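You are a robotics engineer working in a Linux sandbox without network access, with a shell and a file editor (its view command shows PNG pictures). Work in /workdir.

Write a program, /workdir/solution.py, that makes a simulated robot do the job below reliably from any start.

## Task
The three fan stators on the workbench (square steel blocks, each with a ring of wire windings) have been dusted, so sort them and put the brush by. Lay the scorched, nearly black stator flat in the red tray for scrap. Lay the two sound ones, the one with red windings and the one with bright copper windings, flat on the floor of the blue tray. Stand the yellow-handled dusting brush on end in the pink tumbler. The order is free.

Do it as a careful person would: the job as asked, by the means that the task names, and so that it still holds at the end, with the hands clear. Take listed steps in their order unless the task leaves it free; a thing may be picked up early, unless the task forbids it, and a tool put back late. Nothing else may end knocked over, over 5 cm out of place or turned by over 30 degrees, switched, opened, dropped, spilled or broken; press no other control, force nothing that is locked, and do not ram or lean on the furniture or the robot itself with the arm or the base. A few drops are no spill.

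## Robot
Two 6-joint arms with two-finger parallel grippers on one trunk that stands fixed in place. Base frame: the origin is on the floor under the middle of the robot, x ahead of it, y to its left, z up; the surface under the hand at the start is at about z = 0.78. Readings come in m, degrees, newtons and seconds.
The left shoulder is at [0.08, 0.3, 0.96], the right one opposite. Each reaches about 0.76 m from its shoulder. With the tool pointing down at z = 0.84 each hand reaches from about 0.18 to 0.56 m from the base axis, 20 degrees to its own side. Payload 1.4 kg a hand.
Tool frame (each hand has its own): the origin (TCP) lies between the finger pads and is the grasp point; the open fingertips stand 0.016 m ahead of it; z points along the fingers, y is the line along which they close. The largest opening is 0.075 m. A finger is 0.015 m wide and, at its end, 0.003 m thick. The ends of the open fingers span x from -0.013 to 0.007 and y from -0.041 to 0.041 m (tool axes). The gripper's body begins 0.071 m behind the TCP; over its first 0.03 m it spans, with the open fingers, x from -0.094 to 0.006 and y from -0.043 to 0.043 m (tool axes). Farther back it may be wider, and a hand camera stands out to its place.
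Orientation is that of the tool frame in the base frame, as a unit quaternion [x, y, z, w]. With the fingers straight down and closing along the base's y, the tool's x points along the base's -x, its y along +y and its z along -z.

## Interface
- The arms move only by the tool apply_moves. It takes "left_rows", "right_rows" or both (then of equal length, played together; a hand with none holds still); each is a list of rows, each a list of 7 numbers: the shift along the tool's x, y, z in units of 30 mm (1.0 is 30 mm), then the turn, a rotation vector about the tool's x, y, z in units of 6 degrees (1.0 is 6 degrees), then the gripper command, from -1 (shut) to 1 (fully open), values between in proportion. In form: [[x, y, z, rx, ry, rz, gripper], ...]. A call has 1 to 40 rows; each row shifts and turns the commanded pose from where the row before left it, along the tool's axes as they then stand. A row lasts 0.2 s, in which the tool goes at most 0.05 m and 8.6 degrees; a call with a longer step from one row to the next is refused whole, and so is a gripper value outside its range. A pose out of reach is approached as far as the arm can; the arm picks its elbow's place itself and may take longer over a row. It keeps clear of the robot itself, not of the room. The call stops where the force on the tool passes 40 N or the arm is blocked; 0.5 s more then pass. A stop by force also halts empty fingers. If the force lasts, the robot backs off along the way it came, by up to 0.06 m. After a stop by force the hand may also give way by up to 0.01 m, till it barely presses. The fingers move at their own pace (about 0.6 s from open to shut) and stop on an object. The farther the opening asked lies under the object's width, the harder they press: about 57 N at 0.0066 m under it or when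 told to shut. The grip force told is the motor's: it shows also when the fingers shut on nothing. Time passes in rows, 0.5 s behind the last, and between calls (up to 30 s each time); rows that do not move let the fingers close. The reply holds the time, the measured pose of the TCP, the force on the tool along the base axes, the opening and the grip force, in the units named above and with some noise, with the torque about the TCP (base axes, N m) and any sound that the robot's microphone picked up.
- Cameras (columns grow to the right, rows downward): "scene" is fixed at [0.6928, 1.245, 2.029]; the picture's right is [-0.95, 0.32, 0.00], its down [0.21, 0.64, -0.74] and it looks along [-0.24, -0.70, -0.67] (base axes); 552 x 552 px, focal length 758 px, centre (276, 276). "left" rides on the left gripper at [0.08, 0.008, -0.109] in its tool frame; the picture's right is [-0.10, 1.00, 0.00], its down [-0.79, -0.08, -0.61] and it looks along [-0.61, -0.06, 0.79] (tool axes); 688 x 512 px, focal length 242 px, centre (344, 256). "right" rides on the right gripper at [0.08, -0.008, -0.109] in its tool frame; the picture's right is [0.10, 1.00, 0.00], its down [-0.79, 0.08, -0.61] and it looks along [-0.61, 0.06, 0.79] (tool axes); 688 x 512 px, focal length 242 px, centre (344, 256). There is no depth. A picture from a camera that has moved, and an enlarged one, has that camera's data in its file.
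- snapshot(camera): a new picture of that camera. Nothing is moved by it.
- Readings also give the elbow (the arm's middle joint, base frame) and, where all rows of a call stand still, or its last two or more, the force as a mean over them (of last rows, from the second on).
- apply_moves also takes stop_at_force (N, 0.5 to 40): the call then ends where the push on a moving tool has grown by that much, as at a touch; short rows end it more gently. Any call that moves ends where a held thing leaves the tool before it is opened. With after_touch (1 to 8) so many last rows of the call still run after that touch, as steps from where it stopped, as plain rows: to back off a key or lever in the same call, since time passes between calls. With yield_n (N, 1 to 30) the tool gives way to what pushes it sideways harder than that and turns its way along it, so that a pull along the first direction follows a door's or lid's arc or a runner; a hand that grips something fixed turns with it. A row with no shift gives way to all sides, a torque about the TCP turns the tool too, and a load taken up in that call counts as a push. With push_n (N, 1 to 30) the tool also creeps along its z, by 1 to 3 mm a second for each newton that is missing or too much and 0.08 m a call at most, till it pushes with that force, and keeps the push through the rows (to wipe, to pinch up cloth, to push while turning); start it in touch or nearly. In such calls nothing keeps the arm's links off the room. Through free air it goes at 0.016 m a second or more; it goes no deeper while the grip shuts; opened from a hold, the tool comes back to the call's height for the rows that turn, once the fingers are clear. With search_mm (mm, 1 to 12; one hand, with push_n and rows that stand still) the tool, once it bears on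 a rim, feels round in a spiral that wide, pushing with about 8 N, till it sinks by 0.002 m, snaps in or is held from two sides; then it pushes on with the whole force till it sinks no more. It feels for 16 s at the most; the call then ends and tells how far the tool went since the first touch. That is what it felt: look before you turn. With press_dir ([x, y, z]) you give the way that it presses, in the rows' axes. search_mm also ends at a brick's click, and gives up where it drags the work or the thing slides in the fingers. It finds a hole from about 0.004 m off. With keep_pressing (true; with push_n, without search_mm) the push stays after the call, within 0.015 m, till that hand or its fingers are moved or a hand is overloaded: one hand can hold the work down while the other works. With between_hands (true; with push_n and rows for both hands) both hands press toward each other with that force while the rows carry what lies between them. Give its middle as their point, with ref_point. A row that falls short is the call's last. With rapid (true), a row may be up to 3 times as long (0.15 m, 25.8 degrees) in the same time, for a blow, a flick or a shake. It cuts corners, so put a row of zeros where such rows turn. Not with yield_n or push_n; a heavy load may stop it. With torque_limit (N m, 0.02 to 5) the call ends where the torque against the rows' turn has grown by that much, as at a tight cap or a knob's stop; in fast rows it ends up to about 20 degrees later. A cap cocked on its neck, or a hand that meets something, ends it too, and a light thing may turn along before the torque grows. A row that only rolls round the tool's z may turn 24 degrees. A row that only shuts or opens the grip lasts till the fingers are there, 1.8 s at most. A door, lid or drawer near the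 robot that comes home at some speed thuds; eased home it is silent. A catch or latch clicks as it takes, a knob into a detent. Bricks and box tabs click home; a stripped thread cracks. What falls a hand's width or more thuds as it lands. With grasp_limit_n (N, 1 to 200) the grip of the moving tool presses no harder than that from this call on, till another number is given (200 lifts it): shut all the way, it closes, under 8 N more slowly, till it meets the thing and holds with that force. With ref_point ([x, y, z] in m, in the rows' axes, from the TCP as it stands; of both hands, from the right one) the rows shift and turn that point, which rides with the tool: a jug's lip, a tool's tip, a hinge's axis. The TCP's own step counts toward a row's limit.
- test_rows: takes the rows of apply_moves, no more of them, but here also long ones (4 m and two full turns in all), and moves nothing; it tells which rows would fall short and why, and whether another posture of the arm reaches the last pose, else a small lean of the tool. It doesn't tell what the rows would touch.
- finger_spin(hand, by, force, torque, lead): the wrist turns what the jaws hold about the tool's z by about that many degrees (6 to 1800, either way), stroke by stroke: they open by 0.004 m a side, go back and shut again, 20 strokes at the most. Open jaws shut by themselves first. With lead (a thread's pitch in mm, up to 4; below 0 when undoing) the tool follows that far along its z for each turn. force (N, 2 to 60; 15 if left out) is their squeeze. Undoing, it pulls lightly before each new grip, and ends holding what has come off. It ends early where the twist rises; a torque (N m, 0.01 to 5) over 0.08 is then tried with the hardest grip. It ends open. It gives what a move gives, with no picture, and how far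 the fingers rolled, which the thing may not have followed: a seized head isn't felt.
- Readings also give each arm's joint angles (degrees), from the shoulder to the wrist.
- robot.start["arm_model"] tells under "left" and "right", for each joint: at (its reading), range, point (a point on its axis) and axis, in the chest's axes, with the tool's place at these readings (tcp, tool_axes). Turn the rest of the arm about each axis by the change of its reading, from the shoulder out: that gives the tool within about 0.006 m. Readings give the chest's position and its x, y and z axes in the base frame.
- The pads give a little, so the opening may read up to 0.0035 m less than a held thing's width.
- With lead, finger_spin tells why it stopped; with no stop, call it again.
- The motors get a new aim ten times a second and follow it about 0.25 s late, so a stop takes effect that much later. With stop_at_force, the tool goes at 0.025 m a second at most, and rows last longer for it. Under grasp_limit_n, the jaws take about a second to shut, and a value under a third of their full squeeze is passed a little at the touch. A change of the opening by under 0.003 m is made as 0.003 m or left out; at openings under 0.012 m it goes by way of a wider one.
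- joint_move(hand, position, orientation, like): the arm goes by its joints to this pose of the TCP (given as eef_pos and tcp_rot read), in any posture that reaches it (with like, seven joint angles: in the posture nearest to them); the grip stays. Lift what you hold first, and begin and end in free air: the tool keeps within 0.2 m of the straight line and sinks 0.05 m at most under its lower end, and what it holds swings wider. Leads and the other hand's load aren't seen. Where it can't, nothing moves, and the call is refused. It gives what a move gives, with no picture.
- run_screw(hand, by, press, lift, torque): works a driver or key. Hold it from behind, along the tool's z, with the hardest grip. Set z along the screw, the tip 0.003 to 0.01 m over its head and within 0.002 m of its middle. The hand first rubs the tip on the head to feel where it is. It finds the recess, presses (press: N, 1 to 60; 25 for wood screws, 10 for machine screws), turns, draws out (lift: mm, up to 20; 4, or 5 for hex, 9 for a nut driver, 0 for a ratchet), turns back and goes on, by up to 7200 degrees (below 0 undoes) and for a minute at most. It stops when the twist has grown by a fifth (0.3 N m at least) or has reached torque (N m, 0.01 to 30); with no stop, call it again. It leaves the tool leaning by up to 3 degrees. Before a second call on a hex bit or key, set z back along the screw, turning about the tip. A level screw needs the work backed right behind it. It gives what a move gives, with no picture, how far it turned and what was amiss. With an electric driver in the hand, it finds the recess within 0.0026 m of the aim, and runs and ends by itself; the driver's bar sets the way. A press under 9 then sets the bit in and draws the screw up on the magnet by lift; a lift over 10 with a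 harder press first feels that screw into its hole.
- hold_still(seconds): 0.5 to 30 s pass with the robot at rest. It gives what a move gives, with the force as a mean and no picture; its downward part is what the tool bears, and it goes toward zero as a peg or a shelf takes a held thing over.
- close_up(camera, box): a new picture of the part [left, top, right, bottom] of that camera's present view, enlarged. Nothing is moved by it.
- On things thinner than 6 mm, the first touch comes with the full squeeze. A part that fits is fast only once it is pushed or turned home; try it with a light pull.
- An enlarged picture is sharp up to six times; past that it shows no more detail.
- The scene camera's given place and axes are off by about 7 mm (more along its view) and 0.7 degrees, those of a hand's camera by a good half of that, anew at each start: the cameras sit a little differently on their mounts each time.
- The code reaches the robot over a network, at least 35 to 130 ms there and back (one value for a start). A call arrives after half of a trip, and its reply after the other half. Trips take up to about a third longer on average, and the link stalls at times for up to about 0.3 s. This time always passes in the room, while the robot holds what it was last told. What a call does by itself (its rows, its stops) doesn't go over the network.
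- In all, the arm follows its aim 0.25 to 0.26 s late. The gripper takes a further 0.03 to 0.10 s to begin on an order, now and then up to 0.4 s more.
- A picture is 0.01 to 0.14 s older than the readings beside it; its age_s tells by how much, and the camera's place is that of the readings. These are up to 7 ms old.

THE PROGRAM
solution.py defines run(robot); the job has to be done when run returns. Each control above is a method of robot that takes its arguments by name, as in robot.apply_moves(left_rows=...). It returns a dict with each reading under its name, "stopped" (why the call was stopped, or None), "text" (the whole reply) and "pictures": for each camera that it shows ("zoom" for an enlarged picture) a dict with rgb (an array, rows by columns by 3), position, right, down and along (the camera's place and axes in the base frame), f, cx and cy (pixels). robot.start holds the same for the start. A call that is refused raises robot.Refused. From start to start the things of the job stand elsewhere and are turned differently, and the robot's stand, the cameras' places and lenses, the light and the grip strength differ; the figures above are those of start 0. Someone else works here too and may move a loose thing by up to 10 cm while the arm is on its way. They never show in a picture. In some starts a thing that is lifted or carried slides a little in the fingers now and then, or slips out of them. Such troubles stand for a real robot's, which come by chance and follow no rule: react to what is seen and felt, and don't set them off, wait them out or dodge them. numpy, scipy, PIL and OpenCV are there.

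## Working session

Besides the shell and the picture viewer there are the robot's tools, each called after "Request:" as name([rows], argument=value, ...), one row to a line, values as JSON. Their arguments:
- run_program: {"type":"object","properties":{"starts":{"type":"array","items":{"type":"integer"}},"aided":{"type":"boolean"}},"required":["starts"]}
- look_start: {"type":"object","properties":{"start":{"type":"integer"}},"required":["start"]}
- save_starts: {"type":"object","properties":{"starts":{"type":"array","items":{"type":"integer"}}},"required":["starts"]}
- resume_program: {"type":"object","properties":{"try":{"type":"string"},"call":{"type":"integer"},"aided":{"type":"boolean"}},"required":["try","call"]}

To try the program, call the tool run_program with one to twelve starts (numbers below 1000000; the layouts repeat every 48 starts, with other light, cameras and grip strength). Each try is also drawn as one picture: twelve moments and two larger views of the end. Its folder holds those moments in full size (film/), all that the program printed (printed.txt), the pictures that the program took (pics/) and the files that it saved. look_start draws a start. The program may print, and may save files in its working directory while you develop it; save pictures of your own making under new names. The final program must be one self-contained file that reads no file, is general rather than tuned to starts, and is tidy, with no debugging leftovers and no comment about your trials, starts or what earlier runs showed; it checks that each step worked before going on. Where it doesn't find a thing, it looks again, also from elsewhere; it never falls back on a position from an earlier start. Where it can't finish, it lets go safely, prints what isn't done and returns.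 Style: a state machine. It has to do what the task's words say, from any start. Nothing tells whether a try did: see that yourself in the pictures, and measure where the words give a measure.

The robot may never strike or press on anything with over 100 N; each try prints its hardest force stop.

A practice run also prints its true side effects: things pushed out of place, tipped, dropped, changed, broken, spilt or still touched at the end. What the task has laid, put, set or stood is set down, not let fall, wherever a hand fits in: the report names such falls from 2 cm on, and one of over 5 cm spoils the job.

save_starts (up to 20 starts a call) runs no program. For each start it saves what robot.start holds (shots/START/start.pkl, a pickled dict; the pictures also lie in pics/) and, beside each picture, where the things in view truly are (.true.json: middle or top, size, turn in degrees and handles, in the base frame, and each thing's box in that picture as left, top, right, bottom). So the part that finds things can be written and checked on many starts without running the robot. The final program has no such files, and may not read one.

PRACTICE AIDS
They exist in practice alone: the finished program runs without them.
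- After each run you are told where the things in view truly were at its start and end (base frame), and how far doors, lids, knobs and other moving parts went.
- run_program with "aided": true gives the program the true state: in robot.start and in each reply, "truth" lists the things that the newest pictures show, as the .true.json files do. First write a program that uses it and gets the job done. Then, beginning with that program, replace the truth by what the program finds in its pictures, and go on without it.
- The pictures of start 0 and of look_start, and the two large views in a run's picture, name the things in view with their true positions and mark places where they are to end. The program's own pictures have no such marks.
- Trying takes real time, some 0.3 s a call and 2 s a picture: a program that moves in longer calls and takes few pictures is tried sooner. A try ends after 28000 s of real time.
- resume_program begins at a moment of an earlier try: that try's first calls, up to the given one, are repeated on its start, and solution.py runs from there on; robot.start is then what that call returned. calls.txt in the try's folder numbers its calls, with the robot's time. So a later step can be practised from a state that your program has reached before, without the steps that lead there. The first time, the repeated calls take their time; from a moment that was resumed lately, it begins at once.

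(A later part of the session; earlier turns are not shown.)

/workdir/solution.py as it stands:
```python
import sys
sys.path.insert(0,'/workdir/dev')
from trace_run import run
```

```bash
cd /workdir/dev; wc -l p*.py build.py trace_run.py fits.py vt.py; cat build.py; cat p1_body.py
```

```text
  347 p1_body.py
  361 p2_vision.py
  190 p3_survey.py
  173 p4_hand.py
  157 p5_plan.py
  314 p6_job.py
   10 build.py
   59 trace_run.py
   17 fits.py
   20 vt.py
 1648 total
import sys
parts=['p1_body','p2_vision','p3_survey','p4_hand','p5_plan','p6_job']
out=''
for p in parts:
    s=open(f'/workdir/dev/{p}.py').read()
    out+=s if p==parts[0] else '\n\n'+s.split('#--\n',1)[1].lstrip('\n')
open('/workdir/dev/whole.py','w').write(out)
if 'final' in sys.argv: open('/workdir/solution.py','w').write(out)
else: open('/workdir/solution.py','w').write("import sys\nsys.path.insert(0,'/workdir/dev')\nfrom trace_run import run\n")
print(len(out.splitlines()),'lines')
"""Sort three fan stators into two trays and stand the dusting brush in the tumbler."""
from collections import Counter
from dataclasses import dataclass, replace
from enum import Enum, auto

import cv2
import numpy as np
from scipy.optimize import linear_sum_assignment
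from scipy.spatial.transform import Rotation, Slerp

UP = np.array([0.0, 0.0, 1.0])
BENCH = 0.78
FULL_GAP = 0.075

# Outer sizes of the things of the job, along their own axes.
SIZES = {
    "scorched stator": (0.062, 0.062, 0.044),
    "red stator": (0.060, 0.060, 0.038),
    "copper stator": (0.062, 0.062, 0.047),
    "brush": (0.161, 0.031, 0.010),
    "tumbler": (0.065, 0.065, 0.098),
    "red tray": (0.140, 0.140, 0.050),
    "blue tray": (0.200, 0.140, 0.028),
}
GOALS = {
    "scorched stator": "red tray",
    "red stator": "blue tray",
    "copper stator": "blue tray",
    "brush": "tumbler",
}
STATORS = [name for name in GOALS if name.endswith("stator")]
TRAY_WALL = 0.004
TRAY_FLOOR = 0.003
TUMBLER_FLOOR = 0.007

# The plate of the trunk that bears the arms.
PLATE_MIDDLE = np.array([0.041, 0.0, 0.825])
PLATE_HALF = np.array([0.121, 0.4335, 0.030])


# ---------------------------------------------------------------- geometry

def dot(a, b):
    return np.einsum("...i,...i->...", a, b)


def norm(v):
    return np.sqrt(dot(v, v))


def unit(v):
    return v / norm(v)[..., None]


def turn(rotvec):
    """Rotation matrices of rotation vectors (radians)."""
    rotvec = np.asarray(rotvec, float)
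    matrices = Rotation.from_rotvec(rotvec.reshape(-1, 3)).as_matrix()
    return matrices.reshape(rotvec.shape + (3,))


def about(axis, degrees):
    """Rotation matrices about the x (0), y (1) or z (2) axis."""
    return turn(np.radians(degrees)[..., None] * np.eye(3)[axis])


def grid(*ranges):
    """Every combination of the given values, as one flat array for each range."""
    return [a.ravel() for a in np.meshgrid(*ranges, indexing="ij")]


def ramp(value, off, on):
    """0 at off, 1 at on, and no farther."""
    return np.clip((value - off) / (on - off), 0, 1)


def circle(count, radius=1.0, z=0.0):
    angles = np.arange(count) * 2 * np.pi / count
    return np.stack([radius * np.cos(angles), radius * np.sin(angles), 0 * angles + z], axis=-1)


def frame(x, y, z):
    """The corners of a level rectangle, the first one twice."""
    return np.array([(x, y, z), (-x, y, z), (-x, -y, z), (x, -y, z), (x, y, z)])


def box_distance(points, half):
    beyond = [np.abs(points[..., i]) - size for i, size in enumerate(half)]
    outside = np.sqrt(sum(np.maximum(gap, 0) ** 2 for gap in beyond))
    return outside + np.minimum(np.maximum.reduce(beyond), 0)


@dataclass
class Pose:
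    """A place p and a rotation matrix R, or arrays of them."""
    p: np.ndarray
    R: np.ndarray

    def __matmul__(self, other):
        return Pose(self.p + dot(self.R, other.p[..., None, :]), self.R @ other.R)

    def __getitem__(self, index):
        return Pose(self.p[index], self.R[index])

    @classmethod
    def turned(cls, R):
        return cls(np.zeros(R.shape[:-1]), R)

    def flat(self):
        return Pose(self.p.reshape(-1, 3), self.R.reshape(-1, 3, 3))

    def inverse(self):
        back = np.swapaxes(self.R, -1, -2)
        return Pose(-dot(back, self.p[..., None, :]), back)

    def shifted(self, shift):
        p = self.p + shift
        return Pose(p, np.broadcast_to(self.R, p.shape + (3,)))

    def to_world(self, points):
        return self.p[..., None, :] + points @ np.swapaxes(self.R, -1, -2)

    def to_local(self, points):
        return (points - self.p) @ self.R


ORIGIN = Pose.turned(np.eye(3))


def moved(pose, changes):
    """The pose shifted (m) and turned (radians) along the base's axes."""
    return Pose(pose.p + changes[..., :3], turn(changes[..., 3:]) @ pose.R)


def change_between(start, end):
    """The shift and turn by which one pose is moved to another."""
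    return np.concatenate([end.p - start.p, Rotation.from_matrix(end.R @ start.R.T).as_rotvec()])


def within(change, metres, degrees):
    return norm(change[:3]) < metres and norm(change[3:]) < np.radians(degrees)


def maximise(worth, start, spread, rounds, count=100):
    """Evolution strategy: the best of some rounds of trials spread about a start."""
    rng = np.random.default_rng(0)
    mean, shape = np.array(start, float), np.diag(spread)
    best, best_worth = mean, -np.inf
    for _ in range(rounds):
        trials = mean + rng.normal(size=(count, len(shape))) @ shape
        trials[0], trials[1] = best, mean
        values = worth(trials)
        elite = trials[np.argsort(-values)[:count // 7]]
        best, best_worth = elite[0], values.max()
        shape = (elite - 0.5 * (mean + elite.mean(axis=0))) / np.sqrt(len(elite))
        mean = elite.mean(axis=0)
    return best, best_worth


def tool_axes(heading, lean):
    """Fingers down, then leaning away from the camera towards the heading (degrees)."""
    return about(2, heading) @ about(1, 180.0 - np.asarray(lean))


@dataclass
class Thing:
    name: str
    pose: Pose

    @property
    def kind(self):
        return self.name.split()[-1]

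    @property
    def half(self):
        return np.array(SIZES[self.name]) / 2

    def distance(self, points):
        """Signed distance of points from the thing; a tray counts by its walls only."""
        local, half = self.pose.to_local(points), self.half
        if self.kind == "tumbler":
            flat = np.stack([norm(local[..., :2]), local[..., 2]], axis=-1)
            return box_distance(flat, half[1:])
        if self.kind == "tray":
            wall = box_distance(local[..., :2], half[:2] - TRAY_WALL / 2)
            return box_distance(np.stack([wall, local[..., 2]], axis=-1), [TRAY_WALL / 2, half[2]])
        return box_distance(local, half - 0.004) - 0.004

    def balls(self):
        """Balls (x, y, z, radius) in the thing's own frame that stand for its outside."""
        if self.kind == "brush":
            x = np.linspace(-0.0755, 0.0755, 9)
            return np.stack([x, 0 * x, 0 * x, 0 * x + 0.005], axis=-1)
        side, ring = self.half[0] - 0.009, self.half[2] - 0.009
        centres = [frame(side, side, 0)[:4], circle(8, side, ring), circle(8, side, -ring)]
        return np.insert(np.concatenate(centres), 3, 0.009, axis=1)

    @property
    def bottom(self):
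        """The height of its lowest point."""
        return lowest(carried(self.pose, self.balls())) if self.name in GOALS else (
            self.pose.p[..., 2] - self.half[2])

    def resting(self, floor, way=UP):
        """The thing slid along a way till it touches a floor."""
        shift = np.multiply.outer(floor - self.bottom, way / way[2])
        return Thing(self.name, self.pose.shifted(shift))

    def holds(self, thing):
        """Whether this tray or tumbler has the thing in it as the job asks."""
        if self.kind == "tumbler":
            axis = thing.pose.R[:, 0]
            foot = thing.pose.p - axis * np.sign(axis[2]) * thing.half[0]
            return abs(axis[2]) > 0.8 and self.distance(foot) < 0.003
        inside = box_distance(self.pose.to_local(thing.pose.p), self.half[:2] - 0.028) < 0
        return inside and abs(thing.pose.R[2, 2]) > 0.99

    def spun(self, degrees, axis=UP):
        return Thing(self.name, Pose(self.pose.p, turn(np.radians(degrees) * axis) @ self.pose.R))


def floor_at(point, things):
    """The height of the bench, or of a tray's floor, under a point."""
    in_tray = any(thing.kind == "tray" and box_distance(thing.pose.to_local(point), thing.half[:2]) < 0
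                  for thing in things)
    return BENCH + TRAY_FLOOR * in_tray


# ---------------------------------------------------------------- the robot's body

class Arm:
    """Closed-form kinematics and a ball model of one arm.

    Joints: swing, shoulder, elbow, wrist pitch, wrist yaw, roll (radians).
    """
    UPPER, FORE, WRIST, HAND = 0.264, 0.2522, 0.0741, 0.1662
    SHOULDER_OFFSET, TCP_OFFSET, CRANK = 0.02, 0.0441, 0.2402

    # One finger in the tool's axes: x, z and half of its thickness there.
    FINGER = np.array([
        (-0.005, 0.0135, 0.002), (0.005, 0.0135, 0.002), (-0.011, 0, 0.004), (0.003, 0, 0.004),
        (-0.025, -0.02, 0.007), (0, -0.02, 0.007), (-0.045, -0.04, 0.01), (-0.024, -0.04, 0.01),
        (-0.003, -0.04, 0.01), (-0.082, -0.06, 0.013), (-0.045, -0.06, 0.013),
        (-0.006, -0.06, 0.013)])
    PALM = np.array([
        (-0.082, -0.031, -0.08, 0.013), (-0.082, 0.031, -0.08, 0.013), (-0.082, 0, -0.09, 0.02),
        (-0.006, -0.031, -0.08, 0.013), (-0.006, 0.031, -0.08, 0.013), (-0.006, 0, -0.08, 0.013),
        (-0.044, 0, -0.1, 0.033), (-0.044, 0, -0.14, 0.033), (-0.044, 0, -0.175, 0.035),
        (0.015, 0, -0.126, 0.01), (0.045, 0, -0.126, 0.012), (0.085, 0, -0.125, 0.019)])

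    def __init__(self, side):
        self.side = side
        self.base = np.array([0.06, 0.3 * side, 0.96])
        self.low = np.radians([-148, -88, 34, -88, -88, -118])
        self.high = np.radians([148, 118, 175, 88, 88, 118])

    def solve(self, pose):
        """Joint angles for tool poses; out of reach, the elbow ends past its limit."""
        x, z = pose.R[..., 0], pose.R[..., 2]
        wrist = pose.p - self.HAND * z - self.TCP_OFFSET * x - self.base
        swing = np.arctan2(wrist[..., 1], wrist[..., 0])
        out = np.stack([np.cos(swing), np.sin(swing), 0 * swing], axis=-1)
        slope = np.arctan2(dot(z, out), z[..., 2]) % (2 * np.pi)
        r = dot(wrist, out) - self.SHOULDER_OFFSET - self.WRIST * np.sin(slope)
        h = wrist[..., 2] - self.WRIST * np.cos(slope)
        cosine = (r * r + h * h - self.UPPER ** 2 - self.FORE ** 2) / (2 * self.UPPER * self.FORE)
        bend = np.arccos(np.clip(cosine, -1, 1))
        shoulder = np.arctan2(r, h) - np.arctan2(self.FORE * np.sin(bend),
                                                 self.UPPER + self.FORE * np.cos(bend))
        elbow = bend + self.CRANK
        yaw = np.arcsin(np.clip(dot(z, np.cross(UP, out)), -1, 1))
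        unrolled = np.cos(slope)[..., None] * out - np.sin(slope)[..., None] * UP
        roll = np.arctan2(dot(x, np.cross(z, unrolled)), dot(x, unrolled))
        return np.stack([swing, shoulder, elbow, slope - shoulder - elbow, yaw, roll], axis=-1)

    def slack(self, q):
        """Degrees to the nearest joint limit; negative for postures that can't be had."""
        return np.degrees(np.minimum(q - self.low, self.high - q).min(axis=-1))

    def links(self, q):
        """The tool's pose, and balls (x, y, z, radius) along the arm."""
        swing, shoulder, elbow, pitch, yaw, roll = np.moveaxis(q, -1, 0)
        out = np.stack([np.cos(swing), np.sin(swing), 0 * swing], axis=-1)

        def sloping(angle):
            return np.sin(angle)[..., None] * out + np.cos(angle)[..., None] * UP

        slope = shoulder + elbow + pitch
        at_shoulder = self.base + self.SHOULDER_OFFSET * out
        at_elbow = at_shoulder + self.UPPER * sloping(shoulder)
        at_pitch = at_elbow + self.FORE * sloping(shoulder + elbow - self.CRANK)
        at_wrist = at_pitch + self.WRIST * sloping(slope)
        z = np.cos(yaw)[..., None] * sloping(slope) + np.sin(yaw)[..., None] * np.cross(UP, out)
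        unrolled = sloping(slope + np.pi / 2)
        x = np.cos(roll)[..., None] * unrolled + np.sin(roll)[..., None] * np.cross(z, unrolled)
        tool = Pose(at_wrist + self.HAND * z + self.TCP_OFFSET * x,
                    np.stack([x, np.cross(z, x), z], axis=-1))
        centres = [at_elbow + (at_pitch - at_elbow) * t for t in np.linspace(0, 1, 5)]
        centres += [0.3 * at_shoulder + 0.7 * at_elbow, at_wrist - 0.055 * unrolled]
        centres = np.stack(centres, axis=-2)
        return tool, np.concatenate([centres, np.full(centres.shape[:-1] + (1,), 0.048)], axis=-1)

    def hand_balls(self, gap):
        x, z, r = self.FINGER.T
        fingers = [np.stack([x, sign * (gap / 2 + r), z, r], axis=-1) for sign in (-1, 1)]
        return np.concatenate(fingers + [self.PALM])

    def balls(self, q, gap):
        """Balls for the fingers, then the palm, the camera and the arm, in the base frame."""
        tool, links = self.links(q)
        return np.concatenate([carried(tool, self.hand_balls(gap)), links], axis=-2)


def carried(pose, balls):
    """Balls given in a moving frame, at that frame's poses."""
    centres = pose.to_world(balls[:, :3])
    radii = np.broadcast_to(balls[:, 3:], centres.shape[:-1] + (1,))
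    return np.concatenate([centres, radii], axis=-1)


def trunk_distance(points):
    """Distance from the plate that bears the arms, their feet on it and the mast."""
    plate = box_distance(points - PLATE_MIDDLE, PLATE_HALF)
    mast = norm(points[..., :2] - [-0.04, 0]) - 0.04
    mirrored = np.abs(points - [0.06, 0, 0.93]) - [0, 0.3, 0]
    return np.minimum(np.minimum(plate, mast), box_distance(mirrored, [0.045, 0.045, 0.07]))


def lowest(balls):
    return (balls[..., 2] - balls[..., 3]).min(axis=-1)


def clearance(balls, things):
    """The least room between sets of balls and the trunk or the things; the tumbler gets extra."""
    points = balls[..., :3]
    room = trunk_distance(points)
    for thing in things:
        room = np.minimum(room, thing.distance(points) - 0.007 * (thing.kind == "tumbler"))
    return (room - balls[..., 3]).min(axis=-1)


def sight_room(points, eye, balls):
    """How far the line from each point to the eye stays outside a set of balls."""
    rays = unit(eye - points)[..., None, :]
    offsets = balls[..., None, :, :3] - points[..., None, :]
    nearest = np.maximum(dot(offsets, rays), 0)[..., None] * rays
    return (norm(offsets - nearest) - balls[..., None, :, 3]).min(axis=-1)
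```

```bash
cd /workdir/dev; cat p2_vision.py
```

```text
from p1_body import *
#--
# ---------------------------------------------------------------- seeing

FINEST = 2500.0  # pixels a metre; finer pictures are shrunk to this

# The feature by which each thing is spotted from afar, and the width of its patch.
LOOKS = {"stator": ("wire", 0.06), "brush": ("yellow", 0.06), "tumbler": ("pink", 0.06),
         "red tray": ("red", 0.14), "blue tray": ("blue", 0.16)}

# The brush from tail to bristles: place along it, half width and half thickness.
BRUSH_OUTLINE = np.array([
    (-0.0795, 0.0035, 0.003), (-0.064, 0.007, 0.005), (-0.050, 0.0085, 0.005),
    (-0.036, 0.0085, 0.005), (-0.006, 0.0065, 0.005), (0.004, 0.008, 0.005),
    (0.018, 0.0125, 0.005), (0.050, 0.013, 0.005), (0.078, 0.0165, 0.005)])
TAIL_END, FERRULE_END = -0.064, 0.050

# The outline of an open finger, as the hand's camera sees it.
FINGER_OUTLINE = np.array([
    (-0.0324, 0.0375, -0.0250), (-0.0035, 0.0367, 0.0114), (0.0045, 0.0384, 0.0164),
    (0.0054, 0.0396, 0.0155), (0.0001, 0.0480, -0.0057), (0.0078, 0.0572, -0.0480)])


def blur(image, sigma):
    return cv2.GaussianBlur(image, (0, 0), max(sigma, 0.3))


@dataclass
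class Picture:
    rgb: np.ndarray
    pose: Pose
    focal: float
    centre: np.ndarray

    @classmethod
    def read(cls, data):
        axes = np.stack([data["right"], data["down"], data["along"]], axis=-1)
        pose = Pose(np.array(data["position"]), Rotation.from_matrix(axes).as_matrix())
        return cls(data["rgb"], pose, data["f"], np.array([data["cx"], data["cy"]]))

    @property
    def size(self):
        return np.array(self.rgb.shape[1::-1])

    def project(self, points):
        local = self.pose.to_local(points)
        return self.centre + self.focal * local[..., :2] / np.maximum(local[..., 2:], 0.005)

    def shrunk(self, scale):
        rgb = cv2.resize(self.rgb, None, fx=scale, fy=scale, interpolation=cv2.INTER_AREA)
        return Picture(rgb, self.pose, self.focal * scale, self.centre * scale)


def feature_maps(rgb, mm):
    """What each pixel looks like, at mm pixels a millimetre; the bench's wood sets the tint."""
    logs = np.log(blur(rgb.astype(np.float32), 0.7) + 8)
    light = logs.mean(axis=2)
    red, blue = blur(logs[..., 0] - logs[..., 1], 0.8), blur(logs[..., 2] - logs[..., 1], 0.8)
    wood = (np.abs(red - 0.18) < 0.12) & (np.abs(blue + 0.24) < 0.12)
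    if wood.mean() > 0.1:
        red, blue = red - np.median(red[wood]) + 0.18, blue - np.median(blue[wood]) - 0.21
    usual_light = np.median(light[wood] if wood.mean() > 0.1 else light)

    tone = np.dstack([light, 1.5 * red, 1.5 * blue])
    gx, gy = (cv2.Sobel(tone, -1, *order, scale=1 / 8) for order in ((1, 0), (0, 1)))
    xx, yy, xy = (blur(dot(a, b), 0.8) for a, b in ((gx, gx), (gy, gy), (gx, gy)))
    strength = xx + yy + 0.025 ** 2

    disc = cv2.getStructuringElement(cv2.MORPH_ELLIPSE, (2 * max(1, int(1.5 * mm)) + 1,) * 2)
    glints = np.minimum(cv2.morphologyEx(light, cv2.MORPH_TOPHAT, disc), 0.35)
    smooth = blur(light, 0.4 * mm)
    ring = np.round(3.2 * mm * circle(8)[:, :2]).astype(int)
    around = np.min([np.roll(smooth, step, axis=(0, 1)) for step in ring], axis=0)
    return {
        "edge cos": (xx - yy) / strength,
        "edge sin": 2 * xy / strength,
        "wire": ramp(blur(glints, 1.2 * mm), 0.05, 0.14) * ramp(blur(red, 1.2 * mm), 0.14, 0.28),
        "glint": ramp(glints, 0.03, 0.15),
        "hole": ramp(around - smooth, 0.03, 0.35),
        "red": ramp(red, 0.4, 0.6) * ramp(blue + 0.5 * red, -0.1, 0.05),
        "blue": ramp(blue - red, 0.25, 0.5),
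        "yellow": ramp(blue, -0.45, -0.7) * ramp(red + 0.25 * blue, 0.2, 0.08),
        "orange": ramp(red, 0.33, 0.48) * ramp(blue + 0.5 * red, -0.05, -0.2),
        "pink": ramp(blue, -0.17, -0.11) * ramp(red, 0.04, 0.09) * ramp(red, 0.33, 0.26),
        "grey": ramp(red - blue, 0.3, 0.15) * ramp(blue - red, 0.3, 0.15) * ramp(light, 5.1, 4.7),
        "wood": ramp(np.hypot(red - 0.18, blue + 0.22), 0.13, 0.08),
        "glow": light - usual_light + 1.6 * red - 1.3 * blue,
        "hue": red + blue,
    }


class View:
    """A picture made ready for finding things at about a distance from its camera.

    Solids (distance functions) and balls are what may stand in the way.
    """

    def __init__(self, picture, distance, solids=(), balls=None):
        self.picture = picture.shrunk(min(1.0, FINEST * distance / picture.focal))
        self.eye = picture.pose.p
        self.mm = self.picture.focal / distance / 1000
        self.maps = feature_maps(self.picture.rgb, self.mm)
        self.blurred = {}
        self.solids, self.balls = solids, balls

    def map(self, name, haze):
        if (name, haze) not in self.blurred:
            self.blurred[name, haze] = blur(self.maps[name].astype(np.float32), haze * self.mm)
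        return self.blurred[name, haze]

    def sample(self, name, pixels, haze):
        """A map, blurred by haze millimetres, at rows of pixels."""
        spots = (pixels - 0.5).astype(np.float32)
        return cv2.remap(self.map(name, haze), spots, None, cv2.INTER_LINEAR)

    def shows(self, points):
        pixels = self.picture.project(points)
        shown = ((pixels > 1) & (pixels < self.picture.size - 1)).all(axis=-1)
        for solid in self.solids:
            shown &= unblocked(points, self.eye, solid, last=0.15)
        if self.balls is not None:
            shown &= sight_room(points, self.eye, self.balls) > 0.004
        return shown

    def match(self, marks, poses, haze):
        """How well the picture bears out a thing's marks at each pose; 1 at the very best."""
        total = np.zeros(len(poses.p))
        for mark in marks:
            pixels = self.picture.project(poses.to_world(mark.points))
            if mark.feature == "edge":
                ahead = self.picture.project(poses.to_world(mark.points + 0.001 * mark.along))
                u, v = np.moveaxis(ahead - pixels, -1, 0)
                values = ((v * v - u * u) * self.sample("edge cos", pixels, haze)
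                          - 2 * u * v * self.sample("edge sin", pixels, haze)) / (u * u + v * v + 1e-9)
            else:
                values = self.sample(mark.feature, pixels, haze)
            total += mark.weight * values.mean(axis=-1)
        return total


@dataclass
class Mark:
    """Points of a thing at which a feature shows, or with a negative weight must not."""
    feature: str
    weight: float
    points: np.ndarray
    along: np.ndarray = None

    def where(self, keep):
        along = None if self.along is None else self.along[keep]
        return Mark(self.feature, self.weight, self.points[keep], along)


def edges(weight, lines, count):
    """An edge mark with count points on each piece of some lines of corners."""
    starts = np.concatenate([line[:-1] for line in lines])
    steps = np.concatenate([np.diff(line, axis=0) for line in lines])
    shares = (np.arange(count)[:, None, None] + 0.5) / count
    return Mark("edge", weight, (starts + shares * steps).reshape(-1, 3),
                np.tile(unit(steps), (count, 1)))


def unblocked(points, eye, distance, first=0.003, last=0.07):
    """Which points have a ray to the eye that is free over a stretch of it."""
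    steps = np.minimum(np.arange(first, last, 0.0035), norm(eye - points)[:, None])[..., None]
    return distance(points[:, None] + unit(eye - points)[:, None] * steps).min(axis=1) > 0


def stator_marks(half, eye):
    side, wire, coil = half[0], 0.0062, 0.0232
    face, crown = half[2] - 2 * wire, half[2] - wire

    def solid(p):
        radius = norm(p[..., :2])
        block = np.maximum(box_distance(p, [side - 0.001, side - 0.001, face]), 0.017 - radius)
        return np.minimum(block, np.hypot(radius - coil, np.abs(p[..., 2]) - crown) - wire) + 0.0005

    def seen(mark):
        return mark.where(unblocked(mark.points, eye, solid))

    near = np.sign(eye[2])
    windings = [circle(20, coil + wire * np.cos(a), sign * (crown + wire * np.sin(a)))
                for a in np.radians([15, 90, 165]) for sign in (1, -1)]
    halo = np.concatenate([circle(24, side + 0.005, near * z) for z in (face, crown)]
                          + [circle(8, 0.008, near * crown), circle(8, 0.016, 0)])
    beside = halo[unblocked(halo, eye, lambda p: np.hypot(
        norm(p[..., :2]) - coil, np.abs(p[..., 2]) - crown) - wire - 0.002, first=-0.06)]
    corner, across = side - 0.0045, unit(np.cross(eye, UP))
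    flanks = [corner * np.sign(way) + 0.0045 * way + np.outer([-face, face], UP)
              for way in (across, -across)]
    facing = ramp(abs(unit(eye)[2]), 0.15, 0.45)
    return [seen(Mark("wire", 0.35, np.concatenate(windings))), Mark("wire", -0.35, beside),
            seen(Mark("hole", 0.3 * facing, frame(corner, corner, near * face)[:4])),
            seen(edges(0.35, [frame(side, side, face), frame(side, side, -face)], 10)),
            edges(0.3 * (1 - facing), flanks, 6)]


def brush_marks(eye):
    x = np.linspace(BRUSH_OUTLINE[0, 0], BRUSH_OUTLINE[-1, 0], 33)
    width, depth = (np.interp(x, BRUSH_OUTLINE[:, 0], BRUSH_OUTLINE[:, i]) for i in (1, 2))
    spine = np.outer(x, [1, 0, 0])
    across = unit(np.cross(eye, [1, 0, 0]))
    flank = np.outer(np.hypot(width * across[1], depth * across[2]), across)
    handle, tail = (x > TAIL_END + 0.002) & (x < FERRULE_END), x < TAIL_END - 0.002
    inside = [spine[handle] + share * flank[handle] for share in (-0.6, 0, 0.6)]
    outside = [spine + sign * (flank + 0.004 * across) for sign in (-1, 1)]
    return [Mark("yellow", 0.55, np.concatenate(inside)),
            Mark("yellow", -0.45, np.concatenate(outside)),
            Mark("orange", 0.1, spine[tail]), Mark("yellow", -0.05, spine[tail]),
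            edges(0.35, [spine + flank, spine - flank], 1)]


def tumbler_marks(half, eye):
    rim = circle(36, half[0] - 0.001, half[2])
    foot = circle(36, half[0] - 0.006, 0.001 - half[2])
    across = unit(np.cross(eye, UP))
    sides = [np.stack([sign * half[0] * across + half * UP,
                       sign * (half[0] - 0.005) * across - half * UP]) for sign in (-1, 1)]
    mouth = np.concatenate([circle(16, share * half[0], half[2]) for share in (0.4, 0.8)])
    halo = circle(36, half[0] + 0.006, half[2])
    base = edges(0.05, [np.concatenate([foot, foot[:1]])], 1)
    return [Mark("pink", 0.3, mouth), Mark("pink", -0.3, halo[halo @ eye < 0]),
            Mark("glint", 0.2, rim), edges(0.25, [np.concatenate([rim, rim[:1]])], 1),
            edges(0.2, sides, 12), base.where(base.points[:, :2] @ eye[:2] > 0)]


def tray_marks(name, eye):
    tray = Thing(name, ORIGIN)
    x, y, z = tray.half

    def loops(grown):
        return [frame(x + grown, y + grown, z), frame(x + grown, y + grown, -z)]

    def walls(points):
        return tray.distance(points) + 0.0005

    halo = edges(0, loops(0.006), 8).points
    outline = edges(0.4, loops(0) + [frame(x - TRAY_WALL, y - TRAY_WALL, TRAY_FLOOR - z)], 8)
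    colour = name.split()[0]
    return [Mark(colour, 0.6, edges(0, loops(-0.005) + loops(-0.035), 6).points),
            Mark(colour, -0.6, halo[unblocked(halo, eye, lambda p: walls(p) - 0.003, -0.12, 0.12)]),
            outline.where(unblocked(outline.points, eye, walls, last=0.12))]


def marks_in(view, thing):
    """The marks of a thing that a view can show; one mostly hidden counts for less."""
    eye = thing.pose.to_local(view.eye)
    if thing.kind == "stator":
        marks = stator_marks(thing.half, eye)
    elif thing.kind == "tumbler":
        marks = tumbler_marks(thing.half, eye)
    else:
        marks = brush_marks(eye) if thing.kind == "brush" else tray_marks(thing.name, eye)
    shown = []
    for mark in marks:
        if mark.feature == "edge":
            mark = mark.where(np.abs(dot(mark.along, unit(eye - mark.points))) < 0.93)
        keep = view.shows(thing.pose.to_world(mark.points))
        if keep.any() and mark.weight:
            share = min(1.0, 2.5 * keep.mean())
            shown.append(replace(mark.where(keep), weight=mark.weight * share))
    return shown


@dataclass
class Doubt:
    """How far a guess may be off: sideways at most, and as a rule in place (m) and turn (degrees)."""
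    reach: float
    side: float
    height: float
    tilt: float
    spin: float


def fit(view, guesses, doubt, axes=np.eye(3)):
    """The thing that best explains the view, and its match; the doubt holds along the given axes."""
    tilt, spin = np.radians([doubt.tilt, doubt.spin])
    likely = np.array([doubt.side, doubt.side, doubt.height, tilt, tilt, spin])
    spread = np.minimum(likely, [0.004, 0.004, 0.008, 0.12, 0.12, 0.12])
    steps = np.arange(-int(doubt.reach / 0.006), int(doubt.reach / 0.006) + 1) * 0.006
    shifts = np.stack(grid(steps, steps, *[[0.0]] * 4), axis=-1)

    def changed(guess, changes):
        along_base = np.concatenate([changes[..., :3] @ axes.T, changes[..., 3:] @ axes.T], axis=-1)
        return Thing(guess.name, moved(guess.pose, along_base))

    def improve(guess, change, haze, narrowing):
        marks = marks_in(view, changed(guess, change))

        def worth(changes):
            oddness = np.log1p((changes / (2 * likely + 1e-9)) ** 2).sum(axis=-1)
            return view.match(marks, changed(guess, changes).pose, haze) - 0.02 * oddness

        if narrowing is None:
            values = worth(shifts)
            return values.max(), guess, shifts[values.argmax()]
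        change, value = maximise(worth, change, spread * narrowing, 8)
        return value, guess, change

    found = [(0, guess, np.zeros(6)) for guess in guesses]
    for haze, narrowing, keep in ((4.0, None, 7), (1.5, 1.0, 2), (0.5, 0.4, 1), (0.3, 0.15, 1)):
        found = [improve(guess, change, haze, narrowing) for _, guess, change in found]
        found = sorted(found, key=lambda result: -result[0])[:keep]
    thing = changed(*found[0][1:])
    return thing, view.match(marks_in(view, thing), thing.pose[None], 0.5)[0]


def plate_marks(eye):
    x, y, z = PLATE_HALF
    outline = edges(1.0, [frame(x, y, z) + PLATE_MIDDLE, frame(x, y, -z) + PLATE_MIDDLE], 30)
    return [outline.where(unblocked(outline.points, eye, trunk_distance))]


def finger_marks(tool, gap):
    finger = FINGER_OUTLINE + [0, (gap - FULL_GAP) / 2, 0]
    flesh = finger[[1, 4]].mean(axis=0) + np.outer(np.linspace(0, 0.8, 8),
                                                   finger[[0, 5]].mean(axis=0) - finger[1])
    sides = ([1, -1, 1], [1, 1, 1])
    return [edges(1.0, [tool.to_world(finger * side) for side in sides], 10),
            Mark("grey", 0.3, tool.to_world(np.concatenate([flesh * side for side in sides])))]


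def mount_error(picture, marks, shift, degrees):
    """How a camera really sits in its stated axes, judged by marks on the robot, and the match."""
    view = View(picture, norm(marks[0].points.mean(axis=0) - picture.pose.p))
    marks = [mark.where(view.shows(mark.points)) for mark in marks]
    if not all(len(mark.points) for mark in marks):
        return ORIGIN, 0.0
    likely = np.repeat([shift, np.radians(degrees)], 3)

    def worth(changes, pixels):
        seeming = picture.pose @ moved(ORIGIN, changes).inverse() @ picture.pose.inverse()
        return view.match(marks, seeming, pixels / view.mm) - 0.003 * norm(changes / likely) ** 2

    change, match = np.zeros(6), 0.0
    for pixels, widening in ((3.0, 1.5), (1.0, 0.5), (0.4, 0.2)):
        change, match = maximise(lambda c: worth(c, pixels), change, likely * widening, 6, 300)
    return moved(ORIGIN, change), match


def spots(view, name, count):
    """The places over the bench that look most like a thing from afar, best first."""
    feature, width = LOOKS["stator" if name in STATORS else name]
    x, y = np.meshgrid(np.arange(-0.15, 0.9, 0.01), np.arange(-0.7, 0.7, 0.01))
    points = np.stack([x, y, 0 * x + BENCH + 0.9 * SIZES[name][2]], axis=-1)
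    look = view.sample(feature, view.picture.project(points), 4.0)
    peaks = blur(look, width / 0.04) - blur(look, width / 0.015)
    peaks[box_distance(points - PLATE_MIDDLE, PLATE_HALF[:2]) < 0] = 0
    found = []
    while len(found) < count and peaks.max() > 0.03:
        found.append(points.reshape(-1, 3)[peaks.argmax()])
        peaks[norm(points - found[-1]) < 0.8 * width] = 0
    return found


def winding_colour(view, stator):
    """How brightly a stator's windings glow beside the bench, and how red they are."""
    windings = stator_marks(stator.half, stator.pose.to_local(view.eye))[0]
    points = stator.pose.to_world(windings.points)
    pixels = view.picture.project(points[view.shows(points) | ~view.shows(points).any()])[None]
    return np.array([np.median(view.sample(name, pixels, 1.0)) for name in ("glow", "hue")])
```

```bash
cd /workdir/dev; cat p3_survey.py p4_hand.py
```

```text
from p2_vision import *
#--

# ---------------------------------------------------------------- cameras

# The least match with which a thing counts as seen.
SEEN = {"stator": 0.42, "brush": 0.45, "tumbler": 0.45, "tray": 0.45}

# Glow and hue of each stator's windings, and how much these vary.
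WINDING_COLOURS = {"scorched stator": (0.1, 0.11), "red stator": (0.85, 0.24),
                   "copper stator": (0.75, 0.08)}
WINDING_SPREAD = np.array([0.2, 0.06])


class Camera:
    """The scene camera, or one on a hand, with its stated place put right."""

    def __init__(self, robot, name, hand=None):
        self.robot, self.name, self.hand = robot, name, hand
        self.whole = Picture.read(robot.start["pictures"][name])
        self.seat = hand.stated.inverse() @ self.whole.pose if hand else self.whole.pose
        self.error, self.trust = ORIGIN, 0.0

    @property
    def pose(self):
        return (self.hand.pose if self.hand else ORIGIN) @ self.seat @ self.error

    def snapshot(self):
        return Picture.read(self.robot.snapshot(camera=self.name)["pictures"][self.name])

    def put_right(self, picture):
        belief = self.hand.pose @ self.hand.stated.inverse() if self.hand else ORIGIN
        return replace(picture, pose=belief @ picture.pose @ self.error)

    def calibrate(self):
        """Find the camera's true seat from the empty fingers or the trunk, until that is sure."""
        if self.trust > (0.9 if self.hand else 0.4):
            return
        picture = self.snapshot()
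        if self.hand:
            marks = finger_marks(self.hand.stated, self.hand.gap)
            error, match = mount_error(picture, marks, 0.004, 0.3)
        else:
            error, match = mount_error(picture, plate_marks(picture.pose.p), 0.007, 0.5)
        if match > max(self.trust, 0.3):
            self.error, self.trust = error, match

    def overview(self):
        picture = self.put_right(self.snapshot())
        return View(picture, 1.25 * (picture.pose.p[2] - BENCH))

    def view(self, thing, margin, others=(), balls=None):
        """An enlarged view of a thing and a margin round it; None if that is out of the picture."""
        whole = replace(self.whole, pose=self.pose)
        radius = norm(thing.half[:2]) + margin
        outline = [circle(12, radius, z) for z in (-radius / 2, radius / 2)]
        pixels = whole.project(thing.pose.p + np.concatenate(outline))
        low = np.clip(pixels.min(axis=0), 0, whole.size).astype(int)
        high = np.clip(pixels.max(axis=0), 0, whole.size).astype(int)
        if (high - low).min() < 12:
            return None
        if (high - low).max() > 0.75 * whole.size.max():
            picture = self.snapshot()
        else:
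            reply = self.robot.close_up(camera=self.name, box=[*low.tolist(), *high.tolist()])
            picture = Picture.read(reply["pictures"]["zoom"])
        if self.hand:
            balls = carried(self.hand.pose, self.hand.arm.hand_balls(self.hand.gap)[:-3])
        solids = [trunk_distance] + [other.distance for other in others
                                     if norm(other.pose.p - thing.pose.p) < 0.25]
        return View(self.put_right(picture), norm(thing.pose.p - whole.pose.p), solids, balls)


def levelled(thing, pivot):
    """The thing turned about a pivot till the one of its axes that is most upright is quite so."""
    axis = thing.pose.R[:, np.abs(thing.pose.R[2]).argmax()]
    if abs(axis[2]) < 0.98:
        return thing
    righting = turn(np.cross(axis * np.sign(axis[2]), UP))
    return Thing(thing.name, Pose(pivot + righting @ (thing.pose.p - pivot), righting @ thing.pose.R))


class Survey:
    """What one camera makes out of the job's things from where it is."""

    def __init__(self, camera, known):
        self.camera, self.known = camera, known
        self.overview = camera.overview()
        self.found = {}
        for name in ("tumbler", "red tray", "blue tray"):
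            self.keep(*self.best_lying(name))
        self.find_stators()
        self.find_brush()

    def keep(self, thing, match):
        if thing and match > SEEN[thing.kind]:
            self.found[thing.name] = thing

    def others(self, name):
        """The things that may hide this one."""
        return [thing for thing in self.found.values() if thing.name != name]

    def fit_resting(self, view, name, spot, turns, reach, tilt=0.0):
        """The best fit of a thing that rests on the bench or in a tray, in one of some turns."""
        ray, hand = spot - view.eye, self.camera.hand
        middle = Thing(name, Pose(spot, np.eye(3))).resting(BENCH, ray if "tray" not in name else UP)
        floor = floor_at(spot, self.others(name)) if name in GOALS else BENCH
        guesses = [Thing(name, Pose(middle.pose.p, R)).resting(floor, ray) for R in turns]
        doubt = Doubt(reach, 1.0, 0.008 if hand or tilt else 0.0, max(tilt, 4.0 * bool(hand)), 90.0)
        thing, match = fit(view, guesses, doubt)
        thing = levelled(thing, hand.pose.p if hand else thing.pose.p)
        return thing.resting(floor, thing.pose.p - view.eye), match

    def best_lying(self, name):
        reach = 0.09 if "tray" in name else 0.06
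        span = {"tumbler": 1, "red tray": 90, "blue tray": 180, "brush": 360}[name]
        best = None, 0.0
        for spot in spots(self.overview, name, 3):
            view = self.camera.view(Thing(name, Pose(spot, np.eye(3))), reach * 0.6, self.others(name))
            if view and best[1] < 0.7:
                found = self.fit_resting(view, name, spot, about(2, np.arange(0, span, 15.0)), reach)
                best = max(best, found, key=lambda result: result[1])
            if best[1] >= 0.7:
                break
        return best

    def find_stators(self):
        """Stators lying flat first; if some lack, ones on edge or leaning; then who is who."""
        places = spots(self.overview, STATORS[0], 9)
        known = [self.known[name].pose.p for name in STATORS if name in self.known]
        places.sort(key=lambda spot: not any(norm(spot - p) < 0.045 for p in known))
        spin, tilt = grid(np.arange(0, 360, 20.0), [30.0, 60.0, 90.0])
        lying, leaning = about(2, np.arange(0, 90, 15.0)), about(2, spin) @ about(0, tilt)
        views, sure, unsure = {}, [], []
        for turns, doubt in ((lying, 0.0), (leaning, 12.0)):
            for i, spot in enumerate(places):
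                if len(sure) == len(STATORS) or any(norm(spot - s.pose.p) < 0.05 for s, *_ in sure):
                    continue
                if i not in views:
                    guess = Thing(STATORS[0], Pose(spot, np.eye(3)))
                    views[i] = self.camera.view(guess, 0.035, self.others(guess.name))
                if views[i]:
                    fits = [self.fit_resting(views[i], name, spot, turns, 0.036, doubt)
                            for name in ("red stator", "copper stator")]
                    stator, match = max(fits, key=lambda result: result[1])
                    match -= 0.004 * doubt
                    if not any(norm(stator.pose.p - s.pose.p) < 0.04 for s, *_ in sure):
                        (sure if match > 0.55 else unsure).append((stator, match, views[i]))
        for stator, match, view in sorted(unsure, key=lambda result: -result[1]):
            apart = all(norm(stator.pose.p - s.pose.p) > 0.04 for s, *_ in sure)
            if apart and match > SEEN["stator"] and len(sure) < len(STATORS):
                sure.append((stator, match, view))
        if sure:
            self.name_stators(sure)

    def name_stators(self, sightings):
        costs = np.zeros((len(sightings), len(STATORS)))
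        for i, (stator, _, view) in enumerate(sightings):
            colour = winding_colour(view, stator)
            for j, name in enumerate(STATORS):
                stayed = name in self.known and norm(self.known[name].pose.p - stator.pose.p) < 0.03
                costs[i, j] = norm((colour - WINDING_COLOURS[name]) / WINDING_SPREAD) ** 2 - 25 * stayed
        for i, j in zip(*linear_sum_assignment(costs)):
            stator, _, view = sightings[i]
            tilt = 0.0 if abs(stator.pose.R[2, 2]) > 0.99 else 6.0
            self.found[STATORS[j]], _ = self.fit_resting(
                view, STATORS[j], stator.pose.p, stator.pose.R[None], 0.012, tilt)

    def find_brush(self):
        """Unless it is known to lie elsewhere, the brush is also looked for in the tumbler."""
        tumbler = self.found.get("tumbler", self.known.get("tumbler"))
        was_in = "brush" in self.known and abs(self.known["brush"].pose.R[2, 0]) > 0.8
        standing = None, 0.0
        if tumbler and self.known and (was_in or "brush" not in self.known):
            standing = self.brush_in(tumbler)
        if was_in and standing[1] > SEEN["brush"]:
            self.keep(*standing)
        else:
            self.keep(*max(standing, self.best_lying("brush"), key=lambda result: result[1]))

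    def brush_in(self, tumbler):
        way, lean, spin, end = grid(np.arange(0, 360, 60.0), [16.0], [0.0, 60.0, 120.0], [-90.0, 90.0])
        turns = about(2, way) @ about(1, lean) @ about(2, spin) @ about(1, end)
        guesses = [Thing("brush", Pose(tumbler.pose.p + 0.036 * R[:, 0] * np.sign(R[2, 0]), R))
                   for R in turns]
        view = self.camera.view(Thing("brush", tumbler.pose.shifted(0.06 * UP)), 0.02, [tumbler])
        if view is None:
            return None, 0.0
        brush, match = fit(view, guesses, Doubt(0.012, 0.008, 0.004, 8.0, 45.0))
        return brush, match if tumbler.holds(brush) else 0.0
from p3_survey import *
#--

# ---------------------------------------------------------------- moving

class Stopped(Exception):
    """A move ended early: by force, by a blocked arm or because the load was lost."""


class Hand:
    """One arm with its gripper and camera.

    The pose that the motors state is not quite the true one: error is the difference, as last
    seen. The soft joints lag and sag: trim is how far the command leads for that.
    """
    TRIM_LOW = np.array([-0.02, -0.02, -0.012, -0.1, -0.1, -0.1])
    TRIM_HIGH = np.array([0.025, 0.025, 0.045, 0.1, 0.1, 0.1])

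    def __init__(self, robot, name):
        self.robot, self.name = robot, name
        self.arm = Arm(1 if name == "left" else -1)
        self.reading = robot.start
        self.command = self.stated
        self.error, self.trim = np.zeros(6), np.zeros(6)
        self.opening = FULL_GAP
        self.held = None
        self.parked = False
        self.camera = Camera(robot, name, self)

    @property
    def stated(self):
        quaternion = self.reading[self.name + "_tcp_rot"]
        return Pose(np.array(self.reading[self.name + "_eef_pos"]),
                    Rotation.from_quat(quaternion).as_matrix())

    @property
    def pose(self):
        return moved(self.stated, self.error)

    @property
    def gap(self):
        return self.reading[self.name + "_finger_gap"]

    @property
    def load(self):
        """The held thing in the base frame; held itself is in the tool's."""
        return Thing(self.held.name, self.pose @ self.held.pose)

    def balls(self):
        balls = self.arm.balls(self.arm.solve(self.stated), self.gap)
        return carried(self.pose @ self.stated.inverse(), balls)

    def play(self, rows):
        grip = 2 * self.opening / FULL_GAP - 1
        rows = [[*(float(value) for value in row), grip] for row in rows]
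        for first in range(0, len(rows), 40):
            self.reading = self.robot.apply_moves(**{self.name + "_rows": rows[first:first + 40]})
            if self.reading["stopped"]:
                self.command, self.trim = self.stated, np.zeros(6)
                raise Stopped(self.reading["stopped"])

    def grip(self, opening):
        self.opening = opening
        self.play([np.zeros(6)])

    def follow(self, path, stride):
        """Lead the tool through some poses, easing in and out, by at most a stride a row."""
        self.parked = False
        aims = moved(moved(path, -self.error), self.trim)
        places = np.concatenate([self.command.p[None], aims.p])
        turns = Rotation.from_matrix(np.concatenate([self.command.R[None], aims.R]))
        spans = np.maximum(norm(np.diff(places, axis=0)) / stride,
                           (turns[:-1].inv() * turns[1:]).magnitude() / np.radians(8))
        knots = np.concatenate([[0], np.cumsum(spans + 1e-6)])
        shares = np.linspace(0, 1, int(np.ceil(1.4 * knots[-1])) + 1)
        times = np.clip(shares - 0.4 * np.sin(2 * np.pi * shares) / (2 * np.pi), 0, 1) * knots[-1]
        poses = Pose(np.stack([np.interp(times, knots, axis) for axis in places.T], axis=-1),
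                     Slerp(knots, turns)(times).as_matrix())
        steps = poses[:-1].inverse() @ poses[1:]
        self.command = poses[-1]
        self.play(np.hstack([steps.p / 0.03, np.degrees(Rotation.from_matrix(steps.R).as_rotvec()) / 6]))

    def go(self, pose, stride=0.02):
        self.follow(pose[None], stride)

    def settle(self, pose, tolerance, rounds=5):
        """Trim the command till the tool is at a pose; tells whether it came near."""
        for _ in range(rounds):
            lack = change_between(self.pose, pose)
            if within(lack, tolerance, 2.0):
                return True
            self.trim = np.clip(self.trim + lack, self.TRIM_LOW, self.TRIM_HIGH)
            self.go(pose)
        return within(change_between(self.pose, pose), tolerance + 0.003, 4.0)

    def reach(self, pose, tolerance, stride=0.02):
        self.go(pose, stride)
        return self.settle(pose, tolerance)

    def travel(self, goal, things, floor=BENCH):
        """Go to a pose round the things: an empty hand keeps high, a load stays low."""
        self.error = np.zeros(6)
        if not self.held:
            self.trim = np.zeros(6)
        first, last = self.arm.solve(self.stated), self.arm.solve(goal)
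        straight = np.linspace(first, last, 4)
        shares = np.linspace(0, 1, 8)[1:, None]
        weights = np.array([1, 1, 1, 0.6, 0.4, 0.3])

        def route(detours):
            both, apart = detours[:, :6], detours[:, 6:]
            nodes = straight + np.stack([0 * both, both + apart, both - apart, 0 * both], axis=1)
            nodes[:, 1:3] = np.clip(nodes[:, 1:3], self.arm.low + 0.05, self.arm.high - 0.05)
            legs = np.diff(nodes, axis=1)
            return (nodes[:, :-1, None] + legs[:, :, None] * shares).reshape(len(nodes), -1, 6), legs

        def worth(detours):
            q, legs = route(detours)
            balls = self.arm.balls(q, self.gap)
            if self.held:
                load = carried(self.arm.links(q)[0] @ self.held.pose, self.held.balls())
                balls = np.concatenate([balls, load], axis=-2)
            height = lowest(balls) - floor
            cost = 12 * np.maximum(1 - np.minimum(clearance(balls, things), height - 0.01) / 0.035, 0) ** 2
            cost += 1.5 * ramp(height, 0.05, 0.2) if self.held else 1.5 * ramp(height, 0.13, 0.03)
            lengths = norm(legs * weights)
            along = np.repeat(lengths, len(shares), axis=1) + 0.1
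            return -(cost * along).sum(axis=1) / len(shares) - (lengths + 0.5 * lengths ** 2).sum(axis=1)

        detour, _ = maximise(worth, np.zeros(12), np.repeat([0.25, 0.12], 6), 12, 70)
        self.follow(self.arm.links(route(detour[None])[0][0])[0], 0.035 if self.held else 0.048)

    def park(self, things, floor=BENCH):
        """Swing out to the side, clear of the scene camera's view and of the other arm."""
        if not self.parked:
            heading = 70.0 * self.arm.side
            place = self.arm.base + about(2, heading) @ [0.26, 0, 0.08]
            self.opening = FULL_GAP
            self.travel(Pose(place, tool_axes(heading, 25.0)), things, floor)
            if not within(change_between(self.stated, self.command), 0.015, 4.0):
                self.command = self.stated
            self.parked = True

    def sight(self, thing, others, doubt):
        """Learn the hand's error from a look at a thing whose place is known.

        Gives the thing as seen, or None, and whether it was where it should be.
        """
        view = self.camera.view(thing, min(doubt.reach, 0.05), others)
        if view is None:
            return None, False
        seen, match = fit(view, [thing.spun(s * doubt.spin) for s in (-1, 1)], doubt)
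        if match < SEEN[thing.kind]:
            return None, False
        error = change_between(self.stated, thing.pose @ seen.pose.inverse() @ self.pose)
        in_place = within(error, 0.032, 14.0)
        if in_place:
            self.error = error
        return seen, in_place

    def look_at_load(self):
        """See how the held thing sits now: it may have slid or swung between the fingers."""
        view = self.camera.view(self.load, 0.025)
        tool = self.pose
        axes = tool.R[:, [2, 0, 1]]
        for swings in ([-7, 7], np.arange(-60, 61, 12)) if view else ():
            poses = [tool @ Pose.turned(about(1, float(swing))) @ self.held.pose for swing in swings]
            seen, match = fit(view, [Thing(self.held.name, pose) for pose in poses],
                              Doubt(0.03, 0.005, 0.001, 1.5, 10.0), axes)
            if match > SEEN[seen.kind]:
                self.held = Thing(seen.name, tool.inverse() @ seen.pose)
                return True
        return False
```

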